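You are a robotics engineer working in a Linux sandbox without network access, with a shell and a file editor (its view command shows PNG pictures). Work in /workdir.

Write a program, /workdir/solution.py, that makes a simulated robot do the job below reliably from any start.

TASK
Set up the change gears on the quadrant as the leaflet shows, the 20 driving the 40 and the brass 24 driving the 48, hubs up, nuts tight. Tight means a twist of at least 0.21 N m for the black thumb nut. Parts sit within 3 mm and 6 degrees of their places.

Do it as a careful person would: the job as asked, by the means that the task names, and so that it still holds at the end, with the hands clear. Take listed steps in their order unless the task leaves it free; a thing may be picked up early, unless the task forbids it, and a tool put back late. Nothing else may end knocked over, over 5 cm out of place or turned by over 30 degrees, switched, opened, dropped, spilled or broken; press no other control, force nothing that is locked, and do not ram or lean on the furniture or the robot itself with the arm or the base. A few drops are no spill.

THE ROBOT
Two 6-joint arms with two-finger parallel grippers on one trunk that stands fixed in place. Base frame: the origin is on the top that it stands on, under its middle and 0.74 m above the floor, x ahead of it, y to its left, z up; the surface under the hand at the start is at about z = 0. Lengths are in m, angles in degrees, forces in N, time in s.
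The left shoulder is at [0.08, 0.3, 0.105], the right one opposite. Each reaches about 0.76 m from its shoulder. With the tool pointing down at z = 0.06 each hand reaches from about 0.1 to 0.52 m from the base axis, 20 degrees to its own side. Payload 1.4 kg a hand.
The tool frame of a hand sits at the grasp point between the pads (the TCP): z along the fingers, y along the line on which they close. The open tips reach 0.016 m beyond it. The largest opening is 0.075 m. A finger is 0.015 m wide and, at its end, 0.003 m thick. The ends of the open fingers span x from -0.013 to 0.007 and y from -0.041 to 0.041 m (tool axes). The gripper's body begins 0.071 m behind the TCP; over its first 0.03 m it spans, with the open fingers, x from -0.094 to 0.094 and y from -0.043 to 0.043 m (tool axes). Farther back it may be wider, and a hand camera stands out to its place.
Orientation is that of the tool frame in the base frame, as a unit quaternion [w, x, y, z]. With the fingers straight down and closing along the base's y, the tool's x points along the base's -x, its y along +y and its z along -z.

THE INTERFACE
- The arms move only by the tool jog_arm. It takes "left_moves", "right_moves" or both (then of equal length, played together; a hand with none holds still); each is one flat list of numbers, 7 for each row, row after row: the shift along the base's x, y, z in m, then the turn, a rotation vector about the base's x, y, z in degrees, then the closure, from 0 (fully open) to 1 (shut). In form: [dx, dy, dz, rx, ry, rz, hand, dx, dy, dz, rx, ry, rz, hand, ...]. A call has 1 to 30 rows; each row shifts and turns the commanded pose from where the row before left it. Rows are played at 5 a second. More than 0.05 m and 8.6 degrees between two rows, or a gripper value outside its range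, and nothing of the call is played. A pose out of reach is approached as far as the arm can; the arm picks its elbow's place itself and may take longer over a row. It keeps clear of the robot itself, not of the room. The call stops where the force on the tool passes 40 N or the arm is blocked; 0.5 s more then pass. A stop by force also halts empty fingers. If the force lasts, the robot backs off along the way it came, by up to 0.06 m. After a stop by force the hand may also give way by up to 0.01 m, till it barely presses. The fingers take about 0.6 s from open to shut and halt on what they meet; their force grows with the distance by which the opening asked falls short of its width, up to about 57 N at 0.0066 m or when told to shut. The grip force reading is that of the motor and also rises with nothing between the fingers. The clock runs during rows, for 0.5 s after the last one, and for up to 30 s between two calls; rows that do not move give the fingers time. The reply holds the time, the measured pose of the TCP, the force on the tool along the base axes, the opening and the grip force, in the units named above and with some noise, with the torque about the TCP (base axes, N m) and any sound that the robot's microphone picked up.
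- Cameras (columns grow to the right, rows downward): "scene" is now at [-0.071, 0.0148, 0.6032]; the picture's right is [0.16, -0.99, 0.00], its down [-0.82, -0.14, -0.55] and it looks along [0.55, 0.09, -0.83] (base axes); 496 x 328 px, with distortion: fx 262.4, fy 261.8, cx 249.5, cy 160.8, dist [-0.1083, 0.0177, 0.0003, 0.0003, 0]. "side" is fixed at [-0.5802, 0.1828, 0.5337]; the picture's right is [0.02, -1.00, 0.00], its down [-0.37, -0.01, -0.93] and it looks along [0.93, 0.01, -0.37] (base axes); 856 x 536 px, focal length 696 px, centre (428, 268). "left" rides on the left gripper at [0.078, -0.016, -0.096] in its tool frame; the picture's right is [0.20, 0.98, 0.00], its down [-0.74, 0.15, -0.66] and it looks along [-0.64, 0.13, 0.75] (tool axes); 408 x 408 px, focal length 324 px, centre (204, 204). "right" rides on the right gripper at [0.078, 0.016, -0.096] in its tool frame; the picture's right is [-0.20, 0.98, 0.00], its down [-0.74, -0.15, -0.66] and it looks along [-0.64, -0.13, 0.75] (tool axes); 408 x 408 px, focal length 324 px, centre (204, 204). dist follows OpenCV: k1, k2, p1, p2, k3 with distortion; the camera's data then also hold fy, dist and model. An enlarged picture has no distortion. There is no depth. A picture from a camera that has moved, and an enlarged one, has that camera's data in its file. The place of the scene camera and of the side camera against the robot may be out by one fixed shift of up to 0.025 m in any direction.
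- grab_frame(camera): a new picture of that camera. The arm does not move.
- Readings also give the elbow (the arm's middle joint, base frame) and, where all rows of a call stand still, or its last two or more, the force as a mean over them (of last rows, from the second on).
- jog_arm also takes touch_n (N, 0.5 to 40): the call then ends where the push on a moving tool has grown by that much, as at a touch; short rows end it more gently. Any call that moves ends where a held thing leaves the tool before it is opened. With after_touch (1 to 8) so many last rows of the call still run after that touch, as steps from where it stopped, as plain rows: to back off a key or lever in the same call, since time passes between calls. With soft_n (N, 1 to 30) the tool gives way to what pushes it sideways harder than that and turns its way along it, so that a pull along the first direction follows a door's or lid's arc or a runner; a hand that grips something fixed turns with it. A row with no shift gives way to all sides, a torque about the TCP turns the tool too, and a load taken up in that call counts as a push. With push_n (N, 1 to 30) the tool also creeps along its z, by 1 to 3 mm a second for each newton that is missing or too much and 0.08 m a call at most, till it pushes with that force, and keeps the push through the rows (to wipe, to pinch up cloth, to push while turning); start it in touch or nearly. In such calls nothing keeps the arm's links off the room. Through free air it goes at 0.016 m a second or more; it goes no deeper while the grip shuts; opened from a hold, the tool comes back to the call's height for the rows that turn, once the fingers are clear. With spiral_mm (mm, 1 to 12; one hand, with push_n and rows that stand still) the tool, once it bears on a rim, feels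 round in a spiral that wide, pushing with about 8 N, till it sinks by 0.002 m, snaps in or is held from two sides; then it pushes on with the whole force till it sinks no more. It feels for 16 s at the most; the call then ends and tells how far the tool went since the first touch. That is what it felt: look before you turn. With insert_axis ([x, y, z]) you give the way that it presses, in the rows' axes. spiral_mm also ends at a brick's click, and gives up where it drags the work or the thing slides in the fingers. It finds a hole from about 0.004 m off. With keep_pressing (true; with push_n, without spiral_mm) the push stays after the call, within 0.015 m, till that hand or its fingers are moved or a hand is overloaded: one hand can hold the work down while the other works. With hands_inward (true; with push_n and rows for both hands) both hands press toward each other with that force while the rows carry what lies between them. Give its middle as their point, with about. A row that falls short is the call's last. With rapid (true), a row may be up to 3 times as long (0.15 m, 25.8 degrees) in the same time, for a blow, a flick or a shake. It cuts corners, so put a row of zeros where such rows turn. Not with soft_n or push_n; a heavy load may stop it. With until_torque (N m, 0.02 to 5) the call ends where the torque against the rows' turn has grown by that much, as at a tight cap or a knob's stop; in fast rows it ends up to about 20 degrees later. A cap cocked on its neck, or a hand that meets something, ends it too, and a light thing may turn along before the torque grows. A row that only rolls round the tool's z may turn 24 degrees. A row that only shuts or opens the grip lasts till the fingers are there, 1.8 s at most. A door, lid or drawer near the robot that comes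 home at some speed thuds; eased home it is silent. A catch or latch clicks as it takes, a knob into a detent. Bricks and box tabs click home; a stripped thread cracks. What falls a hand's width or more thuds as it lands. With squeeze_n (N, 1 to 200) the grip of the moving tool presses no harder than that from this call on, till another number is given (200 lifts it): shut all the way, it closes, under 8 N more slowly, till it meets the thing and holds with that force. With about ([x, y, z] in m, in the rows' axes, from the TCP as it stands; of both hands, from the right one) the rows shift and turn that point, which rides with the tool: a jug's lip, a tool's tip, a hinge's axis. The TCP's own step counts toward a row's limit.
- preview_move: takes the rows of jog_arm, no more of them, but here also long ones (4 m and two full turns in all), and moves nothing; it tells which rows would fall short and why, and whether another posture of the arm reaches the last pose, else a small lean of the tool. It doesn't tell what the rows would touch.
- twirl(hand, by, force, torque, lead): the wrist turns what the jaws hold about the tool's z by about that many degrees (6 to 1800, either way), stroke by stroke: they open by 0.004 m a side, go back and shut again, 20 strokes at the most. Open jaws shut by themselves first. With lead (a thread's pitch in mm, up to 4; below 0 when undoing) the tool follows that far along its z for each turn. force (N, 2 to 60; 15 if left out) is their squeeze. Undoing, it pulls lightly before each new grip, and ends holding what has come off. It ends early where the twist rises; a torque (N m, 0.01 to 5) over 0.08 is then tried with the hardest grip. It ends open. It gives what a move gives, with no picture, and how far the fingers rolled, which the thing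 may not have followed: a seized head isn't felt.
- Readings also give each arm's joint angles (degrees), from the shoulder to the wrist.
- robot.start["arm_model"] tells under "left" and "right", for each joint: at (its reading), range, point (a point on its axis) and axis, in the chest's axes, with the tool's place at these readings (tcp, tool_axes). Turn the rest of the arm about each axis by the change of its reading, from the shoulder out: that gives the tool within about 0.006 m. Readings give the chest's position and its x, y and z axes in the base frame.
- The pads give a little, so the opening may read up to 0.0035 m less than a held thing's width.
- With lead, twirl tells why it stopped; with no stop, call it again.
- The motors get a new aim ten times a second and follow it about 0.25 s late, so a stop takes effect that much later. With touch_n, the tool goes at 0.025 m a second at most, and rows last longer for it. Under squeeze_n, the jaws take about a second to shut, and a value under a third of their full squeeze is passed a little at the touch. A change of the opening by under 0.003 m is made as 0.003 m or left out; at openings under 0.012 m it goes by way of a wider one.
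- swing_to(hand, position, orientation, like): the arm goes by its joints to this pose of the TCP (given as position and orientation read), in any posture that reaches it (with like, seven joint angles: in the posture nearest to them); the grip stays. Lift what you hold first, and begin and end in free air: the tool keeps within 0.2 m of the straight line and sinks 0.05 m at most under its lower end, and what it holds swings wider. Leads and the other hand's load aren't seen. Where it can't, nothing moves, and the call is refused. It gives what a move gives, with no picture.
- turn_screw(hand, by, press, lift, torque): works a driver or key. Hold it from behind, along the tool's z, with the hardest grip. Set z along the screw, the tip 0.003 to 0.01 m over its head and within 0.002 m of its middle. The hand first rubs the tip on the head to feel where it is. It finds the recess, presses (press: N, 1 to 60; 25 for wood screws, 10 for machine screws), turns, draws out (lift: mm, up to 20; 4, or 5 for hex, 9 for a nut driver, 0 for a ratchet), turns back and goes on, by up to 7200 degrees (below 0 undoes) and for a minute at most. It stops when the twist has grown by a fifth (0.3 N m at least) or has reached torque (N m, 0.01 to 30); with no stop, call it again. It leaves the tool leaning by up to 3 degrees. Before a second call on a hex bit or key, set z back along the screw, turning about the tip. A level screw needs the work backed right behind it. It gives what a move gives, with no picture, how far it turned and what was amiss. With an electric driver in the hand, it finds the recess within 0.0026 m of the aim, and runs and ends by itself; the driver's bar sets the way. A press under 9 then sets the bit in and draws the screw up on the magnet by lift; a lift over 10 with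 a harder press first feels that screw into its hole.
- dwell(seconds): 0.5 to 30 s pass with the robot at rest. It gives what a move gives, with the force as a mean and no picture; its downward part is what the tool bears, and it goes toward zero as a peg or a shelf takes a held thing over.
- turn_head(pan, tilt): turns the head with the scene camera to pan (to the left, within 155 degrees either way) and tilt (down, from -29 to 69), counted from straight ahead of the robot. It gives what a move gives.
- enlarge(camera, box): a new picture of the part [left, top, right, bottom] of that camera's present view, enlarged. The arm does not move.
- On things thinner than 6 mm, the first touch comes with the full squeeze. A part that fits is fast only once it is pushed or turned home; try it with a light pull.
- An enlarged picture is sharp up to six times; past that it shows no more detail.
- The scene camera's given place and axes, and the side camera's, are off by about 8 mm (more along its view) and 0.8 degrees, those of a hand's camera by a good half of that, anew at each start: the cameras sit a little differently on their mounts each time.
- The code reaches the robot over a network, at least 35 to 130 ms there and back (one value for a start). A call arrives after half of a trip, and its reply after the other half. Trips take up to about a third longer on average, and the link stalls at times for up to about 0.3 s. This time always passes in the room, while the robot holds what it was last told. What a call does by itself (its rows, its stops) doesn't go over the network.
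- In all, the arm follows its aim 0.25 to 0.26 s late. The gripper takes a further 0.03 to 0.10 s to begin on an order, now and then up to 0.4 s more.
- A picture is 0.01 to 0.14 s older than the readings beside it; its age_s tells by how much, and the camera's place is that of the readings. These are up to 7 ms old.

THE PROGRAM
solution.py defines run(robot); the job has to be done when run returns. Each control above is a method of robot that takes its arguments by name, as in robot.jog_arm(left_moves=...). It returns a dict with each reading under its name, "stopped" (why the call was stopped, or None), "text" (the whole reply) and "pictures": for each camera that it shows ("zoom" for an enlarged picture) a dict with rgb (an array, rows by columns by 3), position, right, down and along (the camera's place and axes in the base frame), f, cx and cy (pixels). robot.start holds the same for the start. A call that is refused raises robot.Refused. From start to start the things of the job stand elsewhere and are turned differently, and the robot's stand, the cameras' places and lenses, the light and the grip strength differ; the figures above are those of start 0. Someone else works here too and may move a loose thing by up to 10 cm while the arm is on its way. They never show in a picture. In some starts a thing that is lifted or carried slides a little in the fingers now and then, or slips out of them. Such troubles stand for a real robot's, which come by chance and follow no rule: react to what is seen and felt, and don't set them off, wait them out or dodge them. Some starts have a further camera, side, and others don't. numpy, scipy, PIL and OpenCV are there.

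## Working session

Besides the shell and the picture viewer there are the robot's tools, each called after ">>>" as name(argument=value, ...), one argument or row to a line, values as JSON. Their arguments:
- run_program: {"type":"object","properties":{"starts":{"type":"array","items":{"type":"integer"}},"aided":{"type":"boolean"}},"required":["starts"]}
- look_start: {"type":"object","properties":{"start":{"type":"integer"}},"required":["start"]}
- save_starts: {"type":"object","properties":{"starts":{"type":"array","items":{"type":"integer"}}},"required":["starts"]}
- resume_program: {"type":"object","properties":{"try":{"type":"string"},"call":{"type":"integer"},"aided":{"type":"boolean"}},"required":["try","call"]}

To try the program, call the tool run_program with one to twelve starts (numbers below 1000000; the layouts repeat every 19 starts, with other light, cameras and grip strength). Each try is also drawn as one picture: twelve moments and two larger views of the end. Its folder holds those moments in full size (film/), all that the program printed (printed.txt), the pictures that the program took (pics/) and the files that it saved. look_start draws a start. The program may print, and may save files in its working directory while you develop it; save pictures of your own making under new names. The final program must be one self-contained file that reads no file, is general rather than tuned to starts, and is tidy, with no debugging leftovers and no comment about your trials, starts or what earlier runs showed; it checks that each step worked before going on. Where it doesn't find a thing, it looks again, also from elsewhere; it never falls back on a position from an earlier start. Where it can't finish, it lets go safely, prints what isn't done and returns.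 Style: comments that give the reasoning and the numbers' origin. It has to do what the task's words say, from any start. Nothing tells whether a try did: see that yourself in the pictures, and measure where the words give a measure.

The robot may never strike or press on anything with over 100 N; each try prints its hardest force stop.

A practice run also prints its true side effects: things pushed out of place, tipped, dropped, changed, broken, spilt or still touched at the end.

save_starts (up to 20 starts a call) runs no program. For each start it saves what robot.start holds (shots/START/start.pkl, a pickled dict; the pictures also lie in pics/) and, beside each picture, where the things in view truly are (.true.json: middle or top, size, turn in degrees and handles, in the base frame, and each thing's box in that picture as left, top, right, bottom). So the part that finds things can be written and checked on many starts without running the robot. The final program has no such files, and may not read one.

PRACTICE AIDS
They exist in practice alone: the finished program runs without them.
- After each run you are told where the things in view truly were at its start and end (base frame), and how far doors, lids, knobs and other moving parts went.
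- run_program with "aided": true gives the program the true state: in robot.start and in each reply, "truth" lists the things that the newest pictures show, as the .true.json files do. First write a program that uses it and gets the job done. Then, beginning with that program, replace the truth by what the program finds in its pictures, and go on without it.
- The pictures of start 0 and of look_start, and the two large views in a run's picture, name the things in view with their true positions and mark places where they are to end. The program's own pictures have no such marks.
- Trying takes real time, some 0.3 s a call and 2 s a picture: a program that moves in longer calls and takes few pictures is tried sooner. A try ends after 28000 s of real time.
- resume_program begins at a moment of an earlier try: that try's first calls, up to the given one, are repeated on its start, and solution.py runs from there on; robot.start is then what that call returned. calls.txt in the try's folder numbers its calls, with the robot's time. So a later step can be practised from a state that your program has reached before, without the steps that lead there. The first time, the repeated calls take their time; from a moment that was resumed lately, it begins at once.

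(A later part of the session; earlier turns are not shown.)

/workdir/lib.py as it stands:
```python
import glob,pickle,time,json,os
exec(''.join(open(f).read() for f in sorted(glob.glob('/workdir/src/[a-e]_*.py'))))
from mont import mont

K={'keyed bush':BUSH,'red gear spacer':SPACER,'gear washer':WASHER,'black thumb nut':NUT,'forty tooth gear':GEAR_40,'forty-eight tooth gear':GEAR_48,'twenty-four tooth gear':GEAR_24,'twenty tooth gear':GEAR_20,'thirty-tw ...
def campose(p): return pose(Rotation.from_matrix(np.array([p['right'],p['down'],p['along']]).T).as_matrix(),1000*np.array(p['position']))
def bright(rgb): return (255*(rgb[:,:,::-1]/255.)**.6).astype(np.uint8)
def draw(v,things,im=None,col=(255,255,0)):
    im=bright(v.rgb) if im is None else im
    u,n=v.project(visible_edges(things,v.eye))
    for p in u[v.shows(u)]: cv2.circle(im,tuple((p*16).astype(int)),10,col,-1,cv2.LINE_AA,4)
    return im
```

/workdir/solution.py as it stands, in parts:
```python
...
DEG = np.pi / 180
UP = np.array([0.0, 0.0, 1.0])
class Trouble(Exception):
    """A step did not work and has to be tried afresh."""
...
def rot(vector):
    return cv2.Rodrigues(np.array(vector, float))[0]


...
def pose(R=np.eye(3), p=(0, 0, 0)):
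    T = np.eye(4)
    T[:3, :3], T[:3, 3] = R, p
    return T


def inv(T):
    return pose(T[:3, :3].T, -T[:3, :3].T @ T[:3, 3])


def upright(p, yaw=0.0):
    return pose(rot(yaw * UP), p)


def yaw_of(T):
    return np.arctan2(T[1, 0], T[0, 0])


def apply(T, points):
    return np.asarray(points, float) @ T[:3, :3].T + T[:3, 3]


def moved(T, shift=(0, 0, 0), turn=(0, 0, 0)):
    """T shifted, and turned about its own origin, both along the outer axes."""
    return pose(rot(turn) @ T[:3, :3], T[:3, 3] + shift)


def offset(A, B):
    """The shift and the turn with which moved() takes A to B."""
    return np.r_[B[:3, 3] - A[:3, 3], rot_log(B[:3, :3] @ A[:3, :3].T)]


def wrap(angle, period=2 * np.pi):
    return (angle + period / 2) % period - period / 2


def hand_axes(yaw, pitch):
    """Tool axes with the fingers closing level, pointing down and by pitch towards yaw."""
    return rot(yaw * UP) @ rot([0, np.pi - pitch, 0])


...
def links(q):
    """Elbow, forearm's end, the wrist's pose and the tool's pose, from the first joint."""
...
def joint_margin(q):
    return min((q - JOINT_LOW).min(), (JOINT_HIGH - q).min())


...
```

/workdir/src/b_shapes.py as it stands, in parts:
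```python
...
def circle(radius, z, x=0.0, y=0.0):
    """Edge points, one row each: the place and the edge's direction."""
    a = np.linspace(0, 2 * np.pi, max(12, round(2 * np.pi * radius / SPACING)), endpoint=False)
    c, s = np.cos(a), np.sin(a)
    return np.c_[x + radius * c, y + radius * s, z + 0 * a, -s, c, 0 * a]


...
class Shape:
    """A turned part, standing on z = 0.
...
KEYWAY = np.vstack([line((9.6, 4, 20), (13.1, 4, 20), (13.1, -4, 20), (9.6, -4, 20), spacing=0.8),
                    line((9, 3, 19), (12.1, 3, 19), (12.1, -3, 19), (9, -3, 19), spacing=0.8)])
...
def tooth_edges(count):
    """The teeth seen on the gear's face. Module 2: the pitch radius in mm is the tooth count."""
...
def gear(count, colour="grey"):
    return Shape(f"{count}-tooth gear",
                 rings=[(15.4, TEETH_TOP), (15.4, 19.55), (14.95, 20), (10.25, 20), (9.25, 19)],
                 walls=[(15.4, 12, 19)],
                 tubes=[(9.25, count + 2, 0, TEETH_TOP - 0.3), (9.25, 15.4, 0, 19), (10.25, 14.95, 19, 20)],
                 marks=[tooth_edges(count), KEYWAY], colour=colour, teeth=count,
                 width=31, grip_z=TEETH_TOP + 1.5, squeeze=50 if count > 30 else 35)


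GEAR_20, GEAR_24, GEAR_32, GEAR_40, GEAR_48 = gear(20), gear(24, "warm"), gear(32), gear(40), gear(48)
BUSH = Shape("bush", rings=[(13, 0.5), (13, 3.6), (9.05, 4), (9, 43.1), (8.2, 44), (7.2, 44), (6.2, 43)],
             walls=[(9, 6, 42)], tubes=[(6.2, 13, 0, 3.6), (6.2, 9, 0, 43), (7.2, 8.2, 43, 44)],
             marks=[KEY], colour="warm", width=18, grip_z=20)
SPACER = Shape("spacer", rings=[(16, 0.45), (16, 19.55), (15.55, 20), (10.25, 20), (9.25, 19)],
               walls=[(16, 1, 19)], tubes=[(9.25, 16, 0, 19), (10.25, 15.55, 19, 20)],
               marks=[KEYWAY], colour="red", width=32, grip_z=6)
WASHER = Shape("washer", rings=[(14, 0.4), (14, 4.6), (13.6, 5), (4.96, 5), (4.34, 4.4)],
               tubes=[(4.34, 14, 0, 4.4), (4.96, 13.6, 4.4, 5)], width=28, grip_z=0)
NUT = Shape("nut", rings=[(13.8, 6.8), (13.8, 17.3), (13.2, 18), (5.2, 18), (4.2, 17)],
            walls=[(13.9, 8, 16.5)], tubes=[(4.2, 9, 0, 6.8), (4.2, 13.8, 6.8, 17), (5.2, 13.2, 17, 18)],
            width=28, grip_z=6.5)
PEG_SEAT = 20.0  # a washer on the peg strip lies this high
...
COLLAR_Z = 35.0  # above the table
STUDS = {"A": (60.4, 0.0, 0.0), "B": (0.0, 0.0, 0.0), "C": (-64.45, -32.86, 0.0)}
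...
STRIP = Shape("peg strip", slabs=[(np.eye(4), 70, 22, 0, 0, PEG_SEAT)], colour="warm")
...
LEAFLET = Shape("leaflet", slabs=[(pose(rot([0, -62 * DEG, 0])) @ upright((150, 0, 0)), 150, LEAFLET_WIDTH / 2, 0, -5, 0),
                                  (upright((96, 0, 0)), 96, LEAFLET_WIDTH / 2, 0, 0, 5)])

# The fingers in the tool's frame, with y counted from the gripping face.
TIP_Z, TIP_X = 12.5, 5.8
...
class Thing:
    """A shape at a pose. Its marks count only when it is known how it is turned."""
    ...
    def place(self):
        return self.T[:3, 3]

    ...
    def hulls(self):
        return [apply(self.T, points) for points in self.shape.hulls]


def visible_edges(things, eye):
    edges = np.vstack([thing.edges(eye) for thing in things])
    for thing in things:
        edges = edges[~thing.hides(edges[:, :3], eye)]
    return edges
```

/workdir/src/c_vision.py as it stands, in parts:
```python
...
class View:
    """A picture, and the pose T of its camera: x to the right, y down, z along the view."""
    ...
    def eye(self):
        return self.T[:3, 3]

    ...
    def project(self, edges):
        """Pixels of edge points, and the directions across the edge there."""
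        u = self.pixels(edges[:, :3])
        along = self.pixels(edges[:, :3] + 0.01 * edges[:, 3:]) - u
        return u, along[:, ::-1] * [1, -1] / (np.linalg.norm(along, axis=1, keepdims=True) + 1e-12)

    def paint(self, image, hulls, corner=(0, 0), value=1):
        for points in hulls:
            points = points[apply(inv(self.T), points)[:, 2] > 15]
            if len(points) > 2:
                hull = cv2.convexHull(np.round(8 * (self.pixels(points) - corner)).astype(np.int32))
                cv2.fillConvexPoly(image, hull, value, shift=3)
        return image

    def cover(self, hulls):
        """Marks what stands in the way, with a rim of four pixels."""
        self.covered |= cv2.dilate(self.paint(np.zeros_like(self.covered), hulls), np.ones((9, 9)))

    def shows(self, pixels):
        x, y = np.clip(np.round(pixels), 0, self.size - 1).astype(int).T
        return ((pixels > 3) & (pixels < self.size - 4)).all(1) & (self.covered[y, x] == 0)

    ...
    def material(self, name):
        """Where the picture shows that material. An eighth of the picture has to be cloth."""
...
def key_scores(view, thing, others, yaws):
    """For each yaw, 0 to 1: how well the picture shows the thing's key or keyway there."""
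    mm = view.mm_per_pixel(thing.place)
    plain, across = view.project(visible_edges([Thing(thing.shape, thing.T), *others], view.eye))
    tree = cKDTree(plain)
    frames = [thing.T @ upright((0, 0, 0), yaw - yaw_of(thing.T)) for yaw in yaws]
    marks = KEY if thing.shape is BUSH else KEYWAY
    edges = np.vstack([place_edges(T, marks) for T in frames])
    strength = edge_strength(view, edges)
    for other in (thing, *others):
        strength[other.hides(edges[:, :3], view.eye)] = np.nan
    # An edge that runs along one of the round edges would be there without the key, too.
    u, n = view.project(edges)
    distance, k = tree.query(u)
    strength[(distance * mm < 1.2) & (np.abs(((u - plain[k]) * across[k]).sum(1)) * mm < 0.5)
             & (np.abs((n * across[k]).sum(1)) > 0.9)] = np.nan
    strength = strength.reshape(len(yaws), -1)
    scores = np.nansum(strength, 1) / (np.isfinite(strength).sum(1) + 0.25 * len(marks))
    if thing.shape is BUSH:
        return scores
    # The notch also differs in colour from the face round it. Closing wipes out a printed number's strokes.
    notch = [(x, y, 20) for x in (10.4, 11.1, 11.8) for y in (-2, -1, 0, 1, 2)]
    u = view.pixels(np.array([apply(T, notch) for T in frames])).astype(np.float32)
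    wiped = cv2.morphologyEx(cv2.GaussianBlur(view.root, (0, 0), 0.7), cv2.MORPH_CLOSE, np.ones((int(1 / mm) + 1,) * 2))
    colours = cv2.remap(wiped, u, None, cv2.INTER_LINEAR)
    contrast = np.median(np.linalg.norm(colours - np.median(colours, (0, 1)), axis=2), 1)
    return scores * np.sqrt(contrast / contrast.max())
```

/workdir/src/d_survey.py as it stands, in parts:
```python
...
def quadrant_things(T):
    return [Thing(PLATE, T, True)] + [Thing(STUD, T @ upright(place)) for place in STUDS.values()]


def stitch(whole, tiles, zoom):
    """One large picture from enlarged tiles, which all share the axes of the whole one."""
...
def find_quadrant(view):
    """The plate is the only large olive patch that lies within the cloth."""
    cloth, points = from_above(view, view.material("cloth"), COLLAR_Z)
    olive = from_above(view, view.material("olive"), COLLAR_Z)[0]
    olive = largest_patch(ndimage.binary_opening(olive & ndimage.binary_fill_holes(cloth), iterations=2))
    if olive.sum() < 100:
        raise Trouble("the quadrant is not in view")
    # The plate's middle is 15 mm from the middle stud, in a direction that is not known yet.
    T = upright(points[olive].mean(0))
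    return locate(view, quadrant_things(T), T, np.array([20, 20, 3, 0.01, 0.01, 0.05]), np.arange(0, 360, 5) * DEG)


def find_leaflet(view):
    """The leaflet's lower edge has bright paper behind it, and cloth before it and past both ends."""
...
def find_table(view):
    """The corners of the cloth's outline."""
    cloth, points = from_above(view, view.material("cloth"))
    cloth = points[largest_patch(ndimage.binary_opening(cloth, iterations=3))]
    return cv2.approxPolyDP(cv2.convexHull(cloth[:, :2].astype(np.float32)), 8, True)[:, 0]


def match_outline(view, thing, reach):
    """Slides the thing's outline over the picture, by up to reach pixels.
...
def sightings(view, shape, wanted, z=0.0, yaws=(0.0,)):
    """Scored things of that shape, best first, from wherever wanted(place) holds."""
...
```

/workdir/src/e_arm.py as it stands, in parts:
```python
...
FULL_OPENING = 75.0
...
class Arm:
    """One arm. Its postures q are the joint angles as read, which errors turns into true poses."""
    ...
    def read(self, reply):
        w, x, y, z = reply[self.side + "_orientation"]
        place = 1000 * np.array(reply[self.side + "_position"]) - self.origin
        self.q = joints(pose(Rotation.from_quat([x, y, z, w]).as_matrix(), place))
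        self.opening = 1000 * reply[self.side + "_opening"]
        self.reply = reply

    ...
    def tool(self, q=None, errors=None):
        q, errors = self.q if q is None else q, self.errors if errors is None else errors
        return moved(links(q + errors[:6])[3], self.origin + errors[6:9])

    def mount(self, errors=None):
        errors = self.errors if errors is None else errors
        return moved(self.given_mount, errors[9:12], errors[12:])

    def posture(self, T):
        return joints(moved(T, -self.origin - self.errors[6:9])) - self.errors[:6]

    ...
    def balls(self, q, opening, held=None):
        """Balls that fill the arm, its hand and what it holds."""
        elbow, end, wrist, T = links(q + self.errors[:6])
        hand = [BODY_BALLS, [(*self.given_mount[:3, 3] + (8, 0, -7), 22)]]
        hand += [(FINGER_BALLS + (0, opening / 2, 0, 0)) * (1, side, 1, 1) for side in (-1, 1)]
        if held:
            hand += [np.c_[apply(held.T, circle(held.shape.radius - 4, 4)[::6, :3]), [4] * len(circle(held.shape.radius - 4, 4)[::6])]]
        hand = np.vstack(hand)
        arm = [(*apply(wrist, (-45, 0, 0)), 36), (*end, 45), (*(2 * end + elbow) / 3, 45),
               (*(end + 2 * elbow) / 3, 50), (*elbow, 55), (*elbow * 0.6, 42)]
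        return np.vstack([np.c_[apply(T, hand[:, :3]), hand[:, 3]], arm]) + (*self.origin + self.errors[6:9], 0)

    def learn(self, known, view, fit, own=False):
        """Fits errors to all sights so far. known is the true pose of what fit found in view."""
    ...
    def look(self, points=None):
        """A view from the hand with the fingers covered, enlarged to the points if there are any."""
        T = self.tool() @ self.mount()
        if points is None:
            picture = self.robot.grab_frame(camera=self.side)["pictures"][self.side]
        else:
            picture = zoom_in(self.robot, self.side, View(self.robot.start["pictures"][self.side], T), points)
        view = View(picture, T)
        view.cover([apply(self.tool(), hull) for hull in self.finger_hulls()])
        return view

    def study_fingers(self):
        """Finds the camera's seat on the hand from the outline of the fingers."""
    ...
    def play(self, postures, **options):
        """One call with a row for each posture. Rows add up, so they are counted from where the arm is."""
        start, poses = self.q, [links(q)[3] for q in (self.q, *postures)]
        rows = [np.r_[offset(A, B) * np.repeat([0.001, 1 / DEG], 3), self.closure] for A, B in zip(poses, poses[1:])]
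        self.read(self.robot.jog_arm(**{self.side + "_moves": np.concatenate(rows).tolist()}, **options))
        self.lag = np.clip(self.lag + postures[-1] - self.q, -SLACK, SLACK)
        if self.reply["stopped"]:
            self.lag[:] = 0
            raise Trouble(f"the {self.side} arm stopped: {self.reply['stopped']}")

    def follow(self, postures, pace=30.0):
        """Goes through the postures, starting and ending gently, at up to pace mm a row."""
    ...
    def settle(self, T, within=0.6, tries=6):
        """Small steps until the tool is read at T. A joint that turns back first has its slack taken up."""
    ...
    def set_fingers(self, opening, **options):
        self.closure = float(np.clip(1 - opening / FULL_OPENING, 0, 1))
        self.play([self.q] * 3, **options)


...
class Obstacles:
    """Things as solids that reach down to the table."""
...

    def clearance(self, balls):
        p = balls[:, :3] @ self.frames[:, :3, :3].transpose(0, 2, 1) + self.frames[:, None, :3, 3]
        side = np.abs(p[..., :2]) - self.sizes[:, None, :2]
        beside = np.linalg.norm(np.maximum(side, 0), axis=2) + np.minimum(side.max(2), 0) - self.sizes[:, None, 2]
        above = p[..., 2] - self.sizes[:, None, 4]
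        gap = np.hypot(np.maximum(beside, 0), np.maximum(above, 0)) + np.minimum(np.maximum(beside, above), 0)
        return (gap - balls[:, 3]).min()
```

```bash
cd /workdir; python3 - <<'E'
s=open('/workdir/src/c_vision.py').read()
s=s.replace('''    return scores * np.sqrt(contrast / contrast.max())
''','''    return scores * np.sqrt(ndimage.maximum_filter1d(contrast, len(yaws) // 15 | 1, mode="wrap") / contrast.max())


def key_yaw(view, thing, others=()):
    """The direction of the key or keyway, if the picture leaves no doubt. A gear's lies under a tooth."""
    yaws = yaw_of(thing.T) + np.linspace(0, 2 * np.pi, thing.shape.teeth or 240, endpoint=False)
    scores = key_scores(view, thing, others, yaws)
    best = yaws[scores.argmax()]
    rival = scores[np.abs(wrap(yaws - best)) > 25 * DEG].max()
    # A key is measured well only while its outer face is turned to the camera.
    towards = np.arctan2(*(view.eye - thing.place)[1::-1])
    if thing.shape is BUSH and (abs(wrap(best - towards)) > 75 * DEG or scores.max() < 0.35):
        return None
    return best if scores.max() > max(0.15, 1.35 * rival) else None
''')
open('/workdir/src/c_vision.py','w').write(s)
s=open('/workdir/src/e_arm.py').read()
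s=s.replace('''    def clearance(self, balls):
''','''    def gaps(self, balls):
        """For each solid, its distance from the nearest ball."""
''').replace("return (gap - balls[:, 3]).min()","return (gap - balls[:, 3]).min(1)")
s=s.replace('''            hand += [np.c_[apply(held.T, circle(held.shape.radius - 4, 4)[::6, :3]), [4] * len(circle(held.shape.radius - 4, 4)[::6])]]
''','''            hand += [np.insert(apply(held.T, circle(held.shape.radius - 4, 4)[::5, :3]), 3, 4, axis=1)]
''')
s=s.replace("start, poses = self.q, [links(q)[3] for q in (self.q, *postures)]","poses = [links(q)[3] for q in (self.q, *postures)]")
open('/workdir/src/e_arm.py','w').write(s)
s=open('/workdir/src/b_shapes.py').read()
s=s.replace("marks=[tooth_edges(count), KEYWAY]","marks=[tooth_edges(count)]")
s=s.replace('''# The fingers in the tool's frame''','''# The robot's own mast, which leans back by 11 degrees, and the foot of an arm.
MAST = Shape("mast", tubes=[(0, 52, 0, 55), (0, 42, 0, 110)],
             slabs=[(pose(rot([0, -11 * DEG, 0]), (0, 0, 90)), 0, 0, 24, 0, 350)])
ARM_FOOT = Shape("arm's foot", tubes=[(0, 55, 0, 150)], slabs=[(np.eye(4), 38, 102, 0, 0, 5)])
WALL = Shape("wall", slabs=[(upright((500, 0, 0)), 500, 2000, 0, 0, 2000)])
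# Hands travel above the tallest loose part, wherever someone may have put it.
LAYER = Shape("loose parts", slabs=[(np.eye(4), 2000, 2000, 0, 0, 44)])

# The fingers in the tool's frame''')
open('/workdir/src/b_shapes.py','w').write(s)
E
cat > src/f_bench.py <<'E'
# ---------------------------------------------------------------------------
# The bench: what stands where, and how the arms get about
# ---------------------------------------------------------------------------

STOCK = {GEAR_48: 1, GEAR_40: 1, GEAR_32: 1, GEAR_24: 1, GEAR_20: 1, BUSH: 3, SPACER: 2, NUT: 3, WASHER: 3}
HEAD_TURNS = [(12, 57), (-25, 62), (45, 57)]  # pan, tilt; the first takes in the whole bench


def given_pose(picture):
    axes = np.array([picture["right"], picture["down"], picture["along"]])
    return pose(Rotation.from_matrix(axes.T).as_matrix(), 1000 * np.array(picture["position"]))


def apart(a, b):
    return np.linalg.norm((np.asarray(a) - b)[:2])


class Bench:
    """The world's frame is the base frame as the head sees it, set so that the quadrant stands upright."""

    def __init__(self, robot):
        self.robot = robot
        self.left, self.right = Arm(robot, "left"), Arm(robot, "right")
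        self.quadrant = self.table = self.strip = None
        self.head_error = np.eye(4)
        self.furniture, self.loose = [], []
        self.stacks = {stud: [] for stud in STUDS}

    def assembly(self):
        return quadrant_things(self.quadrant) + [part for stack in self.stacks.values() for part in stack]

    def robot_things(self, arms):
        """The mast, the arms' feet, and the given arms as posts."""
        shift = self.left.errors[6:9] * (1, 1, 0)
        things = [Thing(MAST, upright(shift))] + [Thing(ARM_FOOT, upright(shift + (60, y, 0))) for y in (-300, 300)]
        for arm in arms:
            slabs = [(upright((x, y, 0)), 0, 0, r, z - r, z + r) for x, y, z, r in arm.balls(arm.q, arm.opening) if r > 8]
            things.append(Thing(Shape("arm", slabs=slabs), np.eye(4)))
        return things

    def obstacles(self, arm, without=(), also=()):
        things = self.assembly() + self.furniture + self.loose + [self.strip] * bool(self.strip) + list(also)
        things += self.robot_things([self.right if arm is self.left else self.left])
        return Obstacles([thing for thing in things if thing not in without])

    def on_table(self, place, margin=0.0):
        return cv2.pointPolygonTest(self.table, (float(place[0]), float(place[1])), True) > margin

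    # -- travelling ---------------------------------------------------------

    def travel(self, arm, goal, margin=14.0):
        """Takes the arm to the posture goal by the first way that keeps the margin, else by the clearest."""
        obstacles = self.obstacles(arm, also=[Thing(LAYER, np.eye(4))])

        def gaps(q):
            return obstacles.gaps(arm.balls(q, arm.opening, arm.held))

        def raised(q, angle):
            return q - np.radians([0, angle, 0, 0, 0, 0])

        def tucked(q):
            return np.r_[q[0], np.radians([-12, 80, 80, 0]), q[5]]

        start = arm.q
        # What an end of the way is close to may stay that close.
        wanted = np.minimum(margin, np.minimum(gaps(start), gaps(goal)) - 1)
        ways = [[], [raised(start, 6), raised(goal, 6)], [raised(start, 14), raised(goal, 14)]]
        ways += [[raised(start, a), *middle, raised(goal, b)]
                 for middle in ([tucked(start), tucked(goal)], [tucked((start + goal) / 2)], [tucked(start)], [tucked(goal)])
                 for a, b in ((8, 8), (0, 8), (8, 0), (0, 0))]
        best = (-np.inf, None)
        for way in ways:
            path = [start, *way, goal]
            spare = min((gaps(a + (b - a) * t) - wanted).min() for a, b in zip(path, path[1:])
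                        for t in np.linspace(0, 1, 2 + int(np.abs(b - a).max() / (2 * DEG))))
            best = max(best, (spare, path[1:]), key=lambda pair: pair[0])
            if spare >= 0:
                break
        if best[0] < -margin / 2:
            raise Trouble(f"the {arm.side} arm has no clear way")
        arm.follow(best[1])

    def park(self, arm):
        """The left arm leaves the head's view. The right one only draws in, as a wall may be beside it."""
        heading = 85 if arm is self.left else 8
        self.travel(arm, np.radians([heading, -18, 90, 80, 0, 0]))

    # -- the view from the head ---------------------------------------------

    def head_view(self, pan, tilt):
        self.robot.turn_head(pan=pan, tilt=tilt)
        h, w = self.robot.start["pictures"]["scene"]["rgb"].shape[:2]
        boxes = [(0, 0, w, h)] + [(x, y, x + 0.3 * w, y + 0.3 * h)
                                  for y in np.linspace(0, 0.7 * h, 4) for x in np.linspace(0, 0.7 * w, 4)]
        whole, *tiles = [self.robot.enlarge(camera="scene", box=[int(v) for v in box])["pictures"]["zoom"] for box in boxes]
        return View(stitch(whole, tiles, 3.2), self.head_error @ given_pose(whole))

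    def get_bearings(self):
        """Finds the quadrant, the leaflet, the walls and the parts."""
        # Nothing is known yet, so the left hand rises before it swings aside.
        risen = self.left.q - np.radians([0, 14, 0, 0, 0, 0])
        self.left.follow([risen, np.radians([np.degrees(risen[0]), -18, 90, 80, 0, 0]), np.radians([85, -18, 90, 80, 0, 0])])
        for pan, tilt in HEAD_TURNS:
            view = self.head_view(pan, tilt)
            fit = find_quadrant(view)
            if fit and fit.share > 0.4:
                break
        else:
            raise Trouble("the quadrant was not found")
        self.quadrant = upright((*fit.T[:2, 3], COLLAR_Z), yaw_of(fit.T))
        self.head_error = self.quadrant @ inv(fit.T)
        view.T = self.head_error @ view.T
        self.table = find_table(view)
        self.furniture = find_leaflet(view)
        # A wall may rise behind any long edge of the cloth on the far side.
        for a, b in zip(self.table, np.roll(self.table, -1, 0)):
            outwards = np.arctan2(a[0] - b[0], b[1] - a[1])
            if apart(a, b) > 150 and abs(outwards) < 70 * DEG:
                self.furniture.append(Thing(WALL, upright((*a, 0), outwards)))
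        self.take_stock(view)

    def take_stock(self, view, afresh=True):
        """Enters the loose things in view; if afresh, in place of those known so far."""
        solid = self.assembly() + self.robot_things([self.left, self.right] if afresh else [])
        for thing in solid + [thing for thing in self.furniture if thing.shape is LEAFLET]:
            view.cover(thing.hulls())

        def on_cloth(place, give):
            return self.on_table(place, 15 - give) and place[0] < 850

        def on_strip(place, give):
            return self.strip and (np.abs(apply(inv(self.strip.T), place)[:2]) < np.array([60, 10]) + give).all()

        if afresh:
            self.loose = []
            self.strip = find_strip(view, on_cloth) or self.strip
        found = [(score + 1, thing) for score, thing in sightings(view, WASHER, on_strip, PEG_SEAT) if score > 0.6]
        for shape in STOCK:
            found += [pair for pair in sightings(view, shape, on_cloth) if pair[0] > 0.55 and shade_fits(view, pair[1])]
        in_use = self.assembly() + [arm.held for arm in (self.left, self.right) if arm.held]
        for _, thing in sorted(found, key=lambda pair: -pair[0]):
            if (sum(known.shape is thing.shape for known in self.loose + in_use) < STOCK[thing.shape]
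                    and all(apart(thing.place, known.place) > thing.shape.radius + known.shape.radius - 6 for known in self.loose)
                    and (thing.place[2] > 0 or not on_strip(thing.place, 15))):
                self.loose.append(thing)

    # -- the view from the hands --------------------------------------------

    def viewpoints(self, arm, point, distance, turns, pitches, margin):
        """Clear postures from which the camera sees the point from that distance, past the fingers."""
        # That is 30 degrees from the fingers' direction, in the upper half of the picture.
        spot = arm.mount()[:3, 3] * (1, 0.3, 1) + distance * np.array([-np.sin(30 * DEG), 0, np.cos(30 * DEG)])
        obstacles = self.obstacles(arm, also=[Thing(LAYER, np.eye(4))])
        for turn, pitch in itertools.product(turns, pitches):
            R = hand_axes(arm.heading(point) + turn, pitch * DEG)
            q = arm.posture(pose(R, point - R @ spot))
            if joint_margin(q) > 4 * DEG and obstacles.gaps(arm.balls(q, arm.opening)).min() > margin:
                yield q

    def sight_assembly(self, arm, shift_doubt, turn_doubt, stud="B", hidden=()):
        """Fits the quadrant and its parts in the hand's view. Returns the view, the stud's frame and the fit."""
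        things = self.assembly()
        points = np.vstack([hull for thing in things[1:] for hull in thing.hulls()])
        view = arm.look(np.vstack([points + sign * (6 + 2 * shift_doubt) * e for sign in (-1, 1) for e in np.eye(3)]))
        for thing in hidden:
            view.cover(thing.hulls())
        T = self.quadrant @ upright(STUDS[stud])
        return view, T, locate(view, things, T, np.repeat([shift_doubt, turn_doubt], 3), yaw_steps(turn_doubt))

    def calibrate(self, arm):
        """Learns where the hand truly is, from views of the quadrant in very different postures."""
        middle = self.quadrant[:3, 3] + 20 * UP
        arm.set_fingers(FULL_OPENING)
        good = 0
        for turn, pitches in ((0, (25, 35, 45, 55, 65)), (-35, (25, 40, 55)), (-80, (15, 30)), (-45, (55, 45, 65)),
                              (0, (55, 65, 45)), (45, (55, 45, 65)), (80, (15, 30)), (35, (15, 25, 40))):
            # Until two views are in, the hand may be some centimetres from where it is thought to be.
            margin, doubts = (35, (25, 2.5 * DEG)) if good == 0 else (30, (10, 1.5 * DEG)) if good < 3 else (20, (6, DEG))
            q = next((q for distance in (270, 310, 360) for q in
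                      self.viewpoints(arm, middle, distance, [turn * DEG], pitches, margin)), None)
            if q is None:
                continue
            self.travel(arm, q, margin)
            arm.study_fingers()
            view, T, fit = self.sight_assembly(arm, *doubts)
            if fit.share > 0.35:
                arm.learn(T, view, fit)
                good += 1
        if good < 2:
            raise Trouble(f"the {arm.side} hand's camera did not find the quadrant")


def yaw_steps(doubt):
    return np.arange(-round(doubt / (1.5 * DEG)), round(doubt / (1.5 * DEG)) + 1) * 2 * DEG
E
python3 - <<'E'
s=open('/workdir/src/d_survey.py').read()
s=s.replace('''        raise Trouble("the quadrant is not in view")
''','''        return None
''')
s=s.replace('''    return locate(view, quadrant_things(T), T, np.array([20, 20, 3, 0.01, 0.01, 0.05]), np.arange(0, 360, 5) * DEG)
''','''    T = locate(view, quadrant_things(T), T, np.array([20, 20, 3, 0.01, 0.01, 0.05]), np.arange(0, 360, 5) * DEG).T
    for _ in range(2):
        fit = locate(view, quadrant_things(T), T, np.array([12, 12, 18, 0.014, 0.014, 0.05]))
        T = fit.T
    return fit
''')
s+='''

def find_strip(view, wanted):
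    """The washers hide part of its wood, so it scores less than other things."""
    found = sightings(view, STRIP, wanted, yaws=np.arange(0, 180, 10) * DEG)
    if not found or found[0][0] < 0.4:
        return None
    turned = [Thing(STRIP, moved(found[0][1].T, turn=UP * angle * DEG)) for angle in range(-6, 7, 2)]
    return max((pair for strip in turned for pair in match_outline(view, strip, 12)), key=lambda pair: pair[0])[1]


def shade_fits(view, thing):
    """Nuts and washers are alike in size and hue, but a washer is lighter than the cloth and a nut is not."""
    if thing.shape not in (NUT, WASHER):
        return True
    inside = view.paint(np.zeros_like(view.covered), thing.hulls())
    around = cv2.dilate(inside, np.ones((25, 25))) & view.material("cloth")
    light = around.any() and np.median(view.rgb[inside > 0]) > 1.2 * np.median(view.rgb[around > 0])
    return light == (thing.shape is WASHER)
'''
open('/workdir/src/d_survey.py','w').write(s)
s=open('/workdir/src/c_vision.py').read()
s=s.replace('''        self.covered |= cv2.dilate(self.paint(np.zeros_like(self.covered), hulls), np.ones((9, 9)))''','''        self.covered |= cv2.dilate(self.paint(np.zeros_like(self.covered), hulls), np.ones((9, 9)))''')
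open('/workdir/src/c_vision.py','w').write(s)
E
cat > dbg.py <<'E'


# ======== development wrapper ========
import time as _time, pickle as _pickle, traceback as _tb
_N=[0]; _R=[None]; _CALLS=[0]
def _r(v,n=1): return np.round(np.asarray(v,float),n).tolist()
def _o(A,B): return _r(offset(A,B)*[1,1,1,57.3,57.3,57.3])
_LOG=open('log.txt','w')
def log(*a): print('[%d]'%_CALLS[0],*a,file=_LOG,flush=True)
class _Robot:
    def __init__(s,r): s._r=r; s.start=r.start; s.Refused=r.Refused; s.truth={}
    def __getattr__(s,n):
        f=getattr(s._r,n)
        def g(**k):
            _CALLS[0]+=1; r=f(**k)
            if r.get('stopped'): log('STOPPED',n,r['stopped'])
            if 'truth' in r: s.truth=r['truth']
            t=r.get('text','')
            for l in t.split('\n'):
                if 'sound' in l.lower() or 'hear' in l.lower(): log('TEXT',l[:200])
            return r
        return g
def _draw(v,things,tag):
    im=(255*(v.rgb[:,:,::-1]/255.)**.6).astype(np.uint8); k=2 if im.shape[1]<600 else 1
    im[cv2.morphologyEx(v.covered,cv2.MORPH_GRADIENT,np.ones((2,2)))>0]=(255,0,255)
    im=cv2.resize(im,None,fx=k,fy=k,interpolation=cv2.INTER_CUBIC)
    if things:
        u,n=v.project(visible_edges(things,v.eye))
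        for p in u[v.shows(u)]: cv2.circle(im,tuple((((p+.5)*k-.5)*16).astype(int)),12,(255,255,0),-1,cv2.LINE_AA,4)
    _N[0]+=1; cv2.imwrite('v%03d_%s.jpg'%(_N[0],tag),im,[1,85]); return _N[0]
_VIEWS=[]
_locate=locate
def locate(view,things,T,sigma,turns=(0.0,)):
    t0=_time.time(); f=_locate(view,things,T,sigma,turns); name=things[0].shape.name.split()[0]
    n=_draw(view,[Thing(t.shape,f.seeming@inv(T)@t.T,t.turned) for t in things],name) if name!='fingers' else 0
    if KEEP and view.rgb.shape[1]<600: _VIEWS.append((n,_CALLS[0],view.rgb,view.f,view.centre,view.T.copy(),view.covered,[(t.shape.name,t.T,t.turned) for t in things],T,sigma,f.seeming))
    log('  v%d'%n,name,'share %.2f'%f.share,_o(T,f.T),'sd',_r(np.sqrt(np.diag(f.covariance))*[1,1,1,57,57,57]),'rng %.1f'%(np.linalg.norm(f.seeming[:3,3]-view.eye)-np.linalg.norm(f.T[:3,3]-view.eye)),'%.1fs'%(_time.time()-t0))
    return f
def _wrap(cls,name,after=None,before=None):
    f=getattr(cls,name)
    def g(s,*a,**k):
        if before: log(name,before(s,*a,**k))
        try: r=f(s,*a,**k)
        except Trouble as e: log(name,'TROUBLE',e); raise
        if after: log(name,'->',after(s,r,*a,**k))
        return r
    setattr(cls,name,g)
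def _stock(s,r,view,afresh=True):
    _draw(view,s.loose,'stock'); return [(t.shape.name[:3],*_r(t.place[:2],0)) for t in s.loose]
_wrap(Bench,'take_stock',_stock)
_wrap(Bench,'calibrate',lambda s,r,arm:(arm.side,_r(arm.errors[:6]/DEG),_r(arm.errors[6:12]),_r(arm.errors[12:]/DEG,2),'resid',[_o(seen,inv(arm.tool(q)@arm.mount())@T) for q,T,seen,w in arm.sights if q is not None]))
KEEP=True
E
cat > exp4.py <<'E'
def run(robot):
    robot=_Robot(robot)
    try:
        b=Bench(robot); b.get_bearings(); log(b.table.tolist(),[(t.shape.name,_r(t.place),round(yaw_of(t.T)/DEG)) for t in b.furniture])
        b.calibrate(b.left); arm=b.left
        # settle test
        T0=pose(hand_axes(arm.heading(b.quadrant[:3,3]),10*DEG),b.quadrant[:3,3]+[0,0,100]); b.travel(arm,arm.posture(T0)); rng=np.random.default_rng(0)
        log('arrive',_o(arm.tool(),T0))
        for k in range(8):
            T=moved(T0,rng.normal(0,1.5,3),rng.normal(0,.5*DEG,3)); o=[]
            for i in range(6):
                o.append(round(np.linalg.norm(offset(arm.tool(),T)[:3]),1)); arm.settle(T,0,1)
            log('settle',o,_o(arm.tool(),T))
        b.park(arm); b.right.origin+=arm.errors[6:9]; b.calibrate(b.right); b.park(b.right)
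    except Exception: log(_tb.format_exc()); print(_tb.format_exc()[-400:])
    _pickle.dump(_VIEWS,open('views.pkl','wb'))
E
cat > mk.sh <<'E'
#!/bin/bash
# mk.sh [extra files]: development build
cd /workdir; for f in src/*.py; do cat $f; echo; echo; done > solution.py; cat dbg.py "$@" >> solution.py; python3 -m py_compile solution.py
E
chmod +x mk.sh; ./mk.sh exp4.py; sed -i 's/\[a-e\]_/[a-z]_/' lib.py
python3 - <<'E'
from lib import *
for q in ([0,-12,80,80,0,0],[0,-18,90,80,0,0]): print(links(np.radians(q))[3][:3,3]+[0,0,105])
E
```

```text
[259.82044535   0.         283.53820812]
[226.85166277   0.         256.02241957]
```

>>> run_program(
  starts=[0,9],
  aided=true,
)

```text
start 0: the program ran to its end; ended at 297 s after 112 calls; force stops 0; side effects: none; picture: runs/009_start0/film.png
truly, at the start (base frame, m): keyed bush middle [0.324, 0.422, 0.022], turned -97.0 degrees; gear washer middle [0.242, -0.023, 0.023], turned -142.0 degrees; keyed bush middle [0.4, 0.309, 0.022], turned 38.0 degrees; gear washer middle [0.204, -0.053, 0.023], turned -142.0 degrees; keyed bush middle [0.333, 0.273, 0.022], turned 61.0 degrees; gear washer middle [0.167, -0.083, 0.023], turned -142.0 degrees; twenty tooth gear middle [0.574, 0.445, 0.01], turned 73.0 degrees; forty tooth gear middle [0.496, 0.365, 0.01], turned 119.0 degrees; twenty-four tooth gear middle [0.517, 0.132, 0.01], turned 42.0 degrees; forty-eight tooth gear middle [0.325, -0.085, 0.01], turned -126.0 degrees; red gear spacer middle [0.179, -0.182, 0.01], turned -141.0 degrees; red gear spacer middle [0.449, 0.045, 0.01], turned -76.0 degrees; black thumb nut middle [0.287, 0.034, 0.009], turned 21.0 degrees; black thumb nut middle [0.395, -0.002, 0.009], turned -144.0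 degrees; black thumb nut middle [0.252, -0.162, 0.009], turned 41.0 degrees; peg strip middle [0.204, -0.053, 0.012], turned -142.0 degrees
truly, at the end (base frame, m): keyed bush middle [0.324, 0.422, 0.022], turned -97.0 degrees; gear washer middle [0.242, -0.023, 0.023], turned -142.0 degrees; keyed bush middle [0.4, 0.309, 0.022], turned 38.0 degrees; gear washer middle [0.204, -0.053, 0.023], turned -142.0 degrees; keyed bush middle [0.333, 0.273, 0.022], turned 61.0 degrees; gear washer middle [0.167, -0.083, 0.023], turned -142.0 degrees; twenty tooth gear middle [0.574, 0.445, 0.01], turned 73.0 degrees; forty tooth gear middle [0.496, 0.365, 0.01], turned 119.0 degrees; twenty-four tooth gear middle [0.517, 0.132, 0.01], turned 42.0 degrees; forty-eight tooth gear middle [0.325, -0.085, 0.01], turned -126.0 degrees; red gear spacer middle [0.179, -0.182, 0.01], turned -141.0 degrees; red gear spacer middle [0.449, 0.045, 0.01], turned -76.0 degrees; black thumb nut middle [0.287, 0.034, 0.009], turned 21.0 degrees; black thumb nut middle [0.395, -0.002, 0.009], turned -144.0 degrees; black thumb nut middle [0.252, -0.162, 0.009], turned 41.0 degrees; peg strip middle [0.204, -0.053, 0.012], turned -142.0 degrees

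start 9: the program ran to its end; ended at 241 s after 102 calls; force stops 0; side effects: none; picture: runs/009_start9/film.png
truly, at the start (base frame, m): keyed bush middle [0.402, 0.192, 0.022], turned 120.0 degrees; gear washer middle [0.13, 0.142, 0.023], turned -150.0 degrees; keyed bush middle [0.569, 0.51, 0.022], turned 8.0 degrees; gear washer middle [0.089, 0.117, 0.023], turned -150.0 degrees; keyed bush middle [0.416, 0.368, 0.022], turned 108.0 degrees; gear washer middle [0.048, 0.093, 0.023], turned -150.0 degrees; twenty tooth gear middle [0.235, 0.198, 0.01], turned -152.0 degrees; forty tooth gear middle [0.5, 0.316, 0.01], turned 95.0 degrees; twenty-four tooth gear middle [0.362, 0.452, 0.01], turned -75.0 degrees; forty-eight tooth gear middle [0.276, 0.02, 0.01], turned -128.0 degrees; red gear spacer middle [0.102, -0.131, 0.01], turned -73.0 degrees; red gear spacer middle [0.128, -0.07, 0.01], turned -119.0 degrees; black thumb nut middle [0.337, 0.363, 0.01], turned 100.0 degrees; black thumb nut middle [0.204, 0.283, 0.009], turned 168.0 degrees; black thumb nut middle [0.185, 0.06, 0.009], turned 160.0 degrees; gear leaflet middle [0.581, 0.07, 0.133], turned -135.0 degrees
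truly, at the end (base frame, m): keyed bush middle [0.402, 0.192, 0.022], turned 120.0 degrees; gear washer middle [0.13, 0.142, 0.023], turned -150.0 degrees; keyed bush middle [0.569, 0.51, 0.022], turned 8.0 degrees; gear washer middle [0.089, 0.117, 0.023], turned -150.0 degrees; keyed bush middle [0.416, 0.368, 0.022], turned 108.0 degrees; gear washer middle [0.048, 0.093, 0.023], turned -150.0 degrees; twenty tooth gear middle [0.235, 0.198, 0.01], turned -152.0 degrees; forty tooth gear middle [0.5, 0.316, 0.01], turned 95.0 degrees; twenty-four tooth gear middle [0.362, 0.452, 0.01], turned -75.0 degrees; forty-eight tooth gear middle [0.276, 0.02, 0.01], turned -128.0 degrees; red gear spacer middle [0.102, -0.131, 0.01], turned -73.0 degrees; red gear spacer middle [0.128, -0.07, 0.01], turned -119.0 degrees; black thumb nut middle [0.337, 0.363, 0.01], turned 100.0 degrees; black thumb nut middle [0.204, 0.283, 0.009], turned 168.0 degrees; black thumb nut middle [0.185, 0.06, 0.009], turned 160.0 degrees; gear leaflet middle [0.581, 0.07, 0.133], turned -135.0 degrees
.errors[6:9]; b.calibrate(b.right); b.park(b.right)
                                                  ~~~~~~~~~~~^^^^^^^^^
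  File "solution.py", line 1126, in g
    try: r=f(s,*a,**k)
           ~^^^^^^^^^^
  File "solution.py", line 1077, in calibrate
    raise Trouble(f"the {arm.side} hand's camera did not find the quadrant")
<run_path>.Trouble: the right hand's camera did not find the quadrant
```

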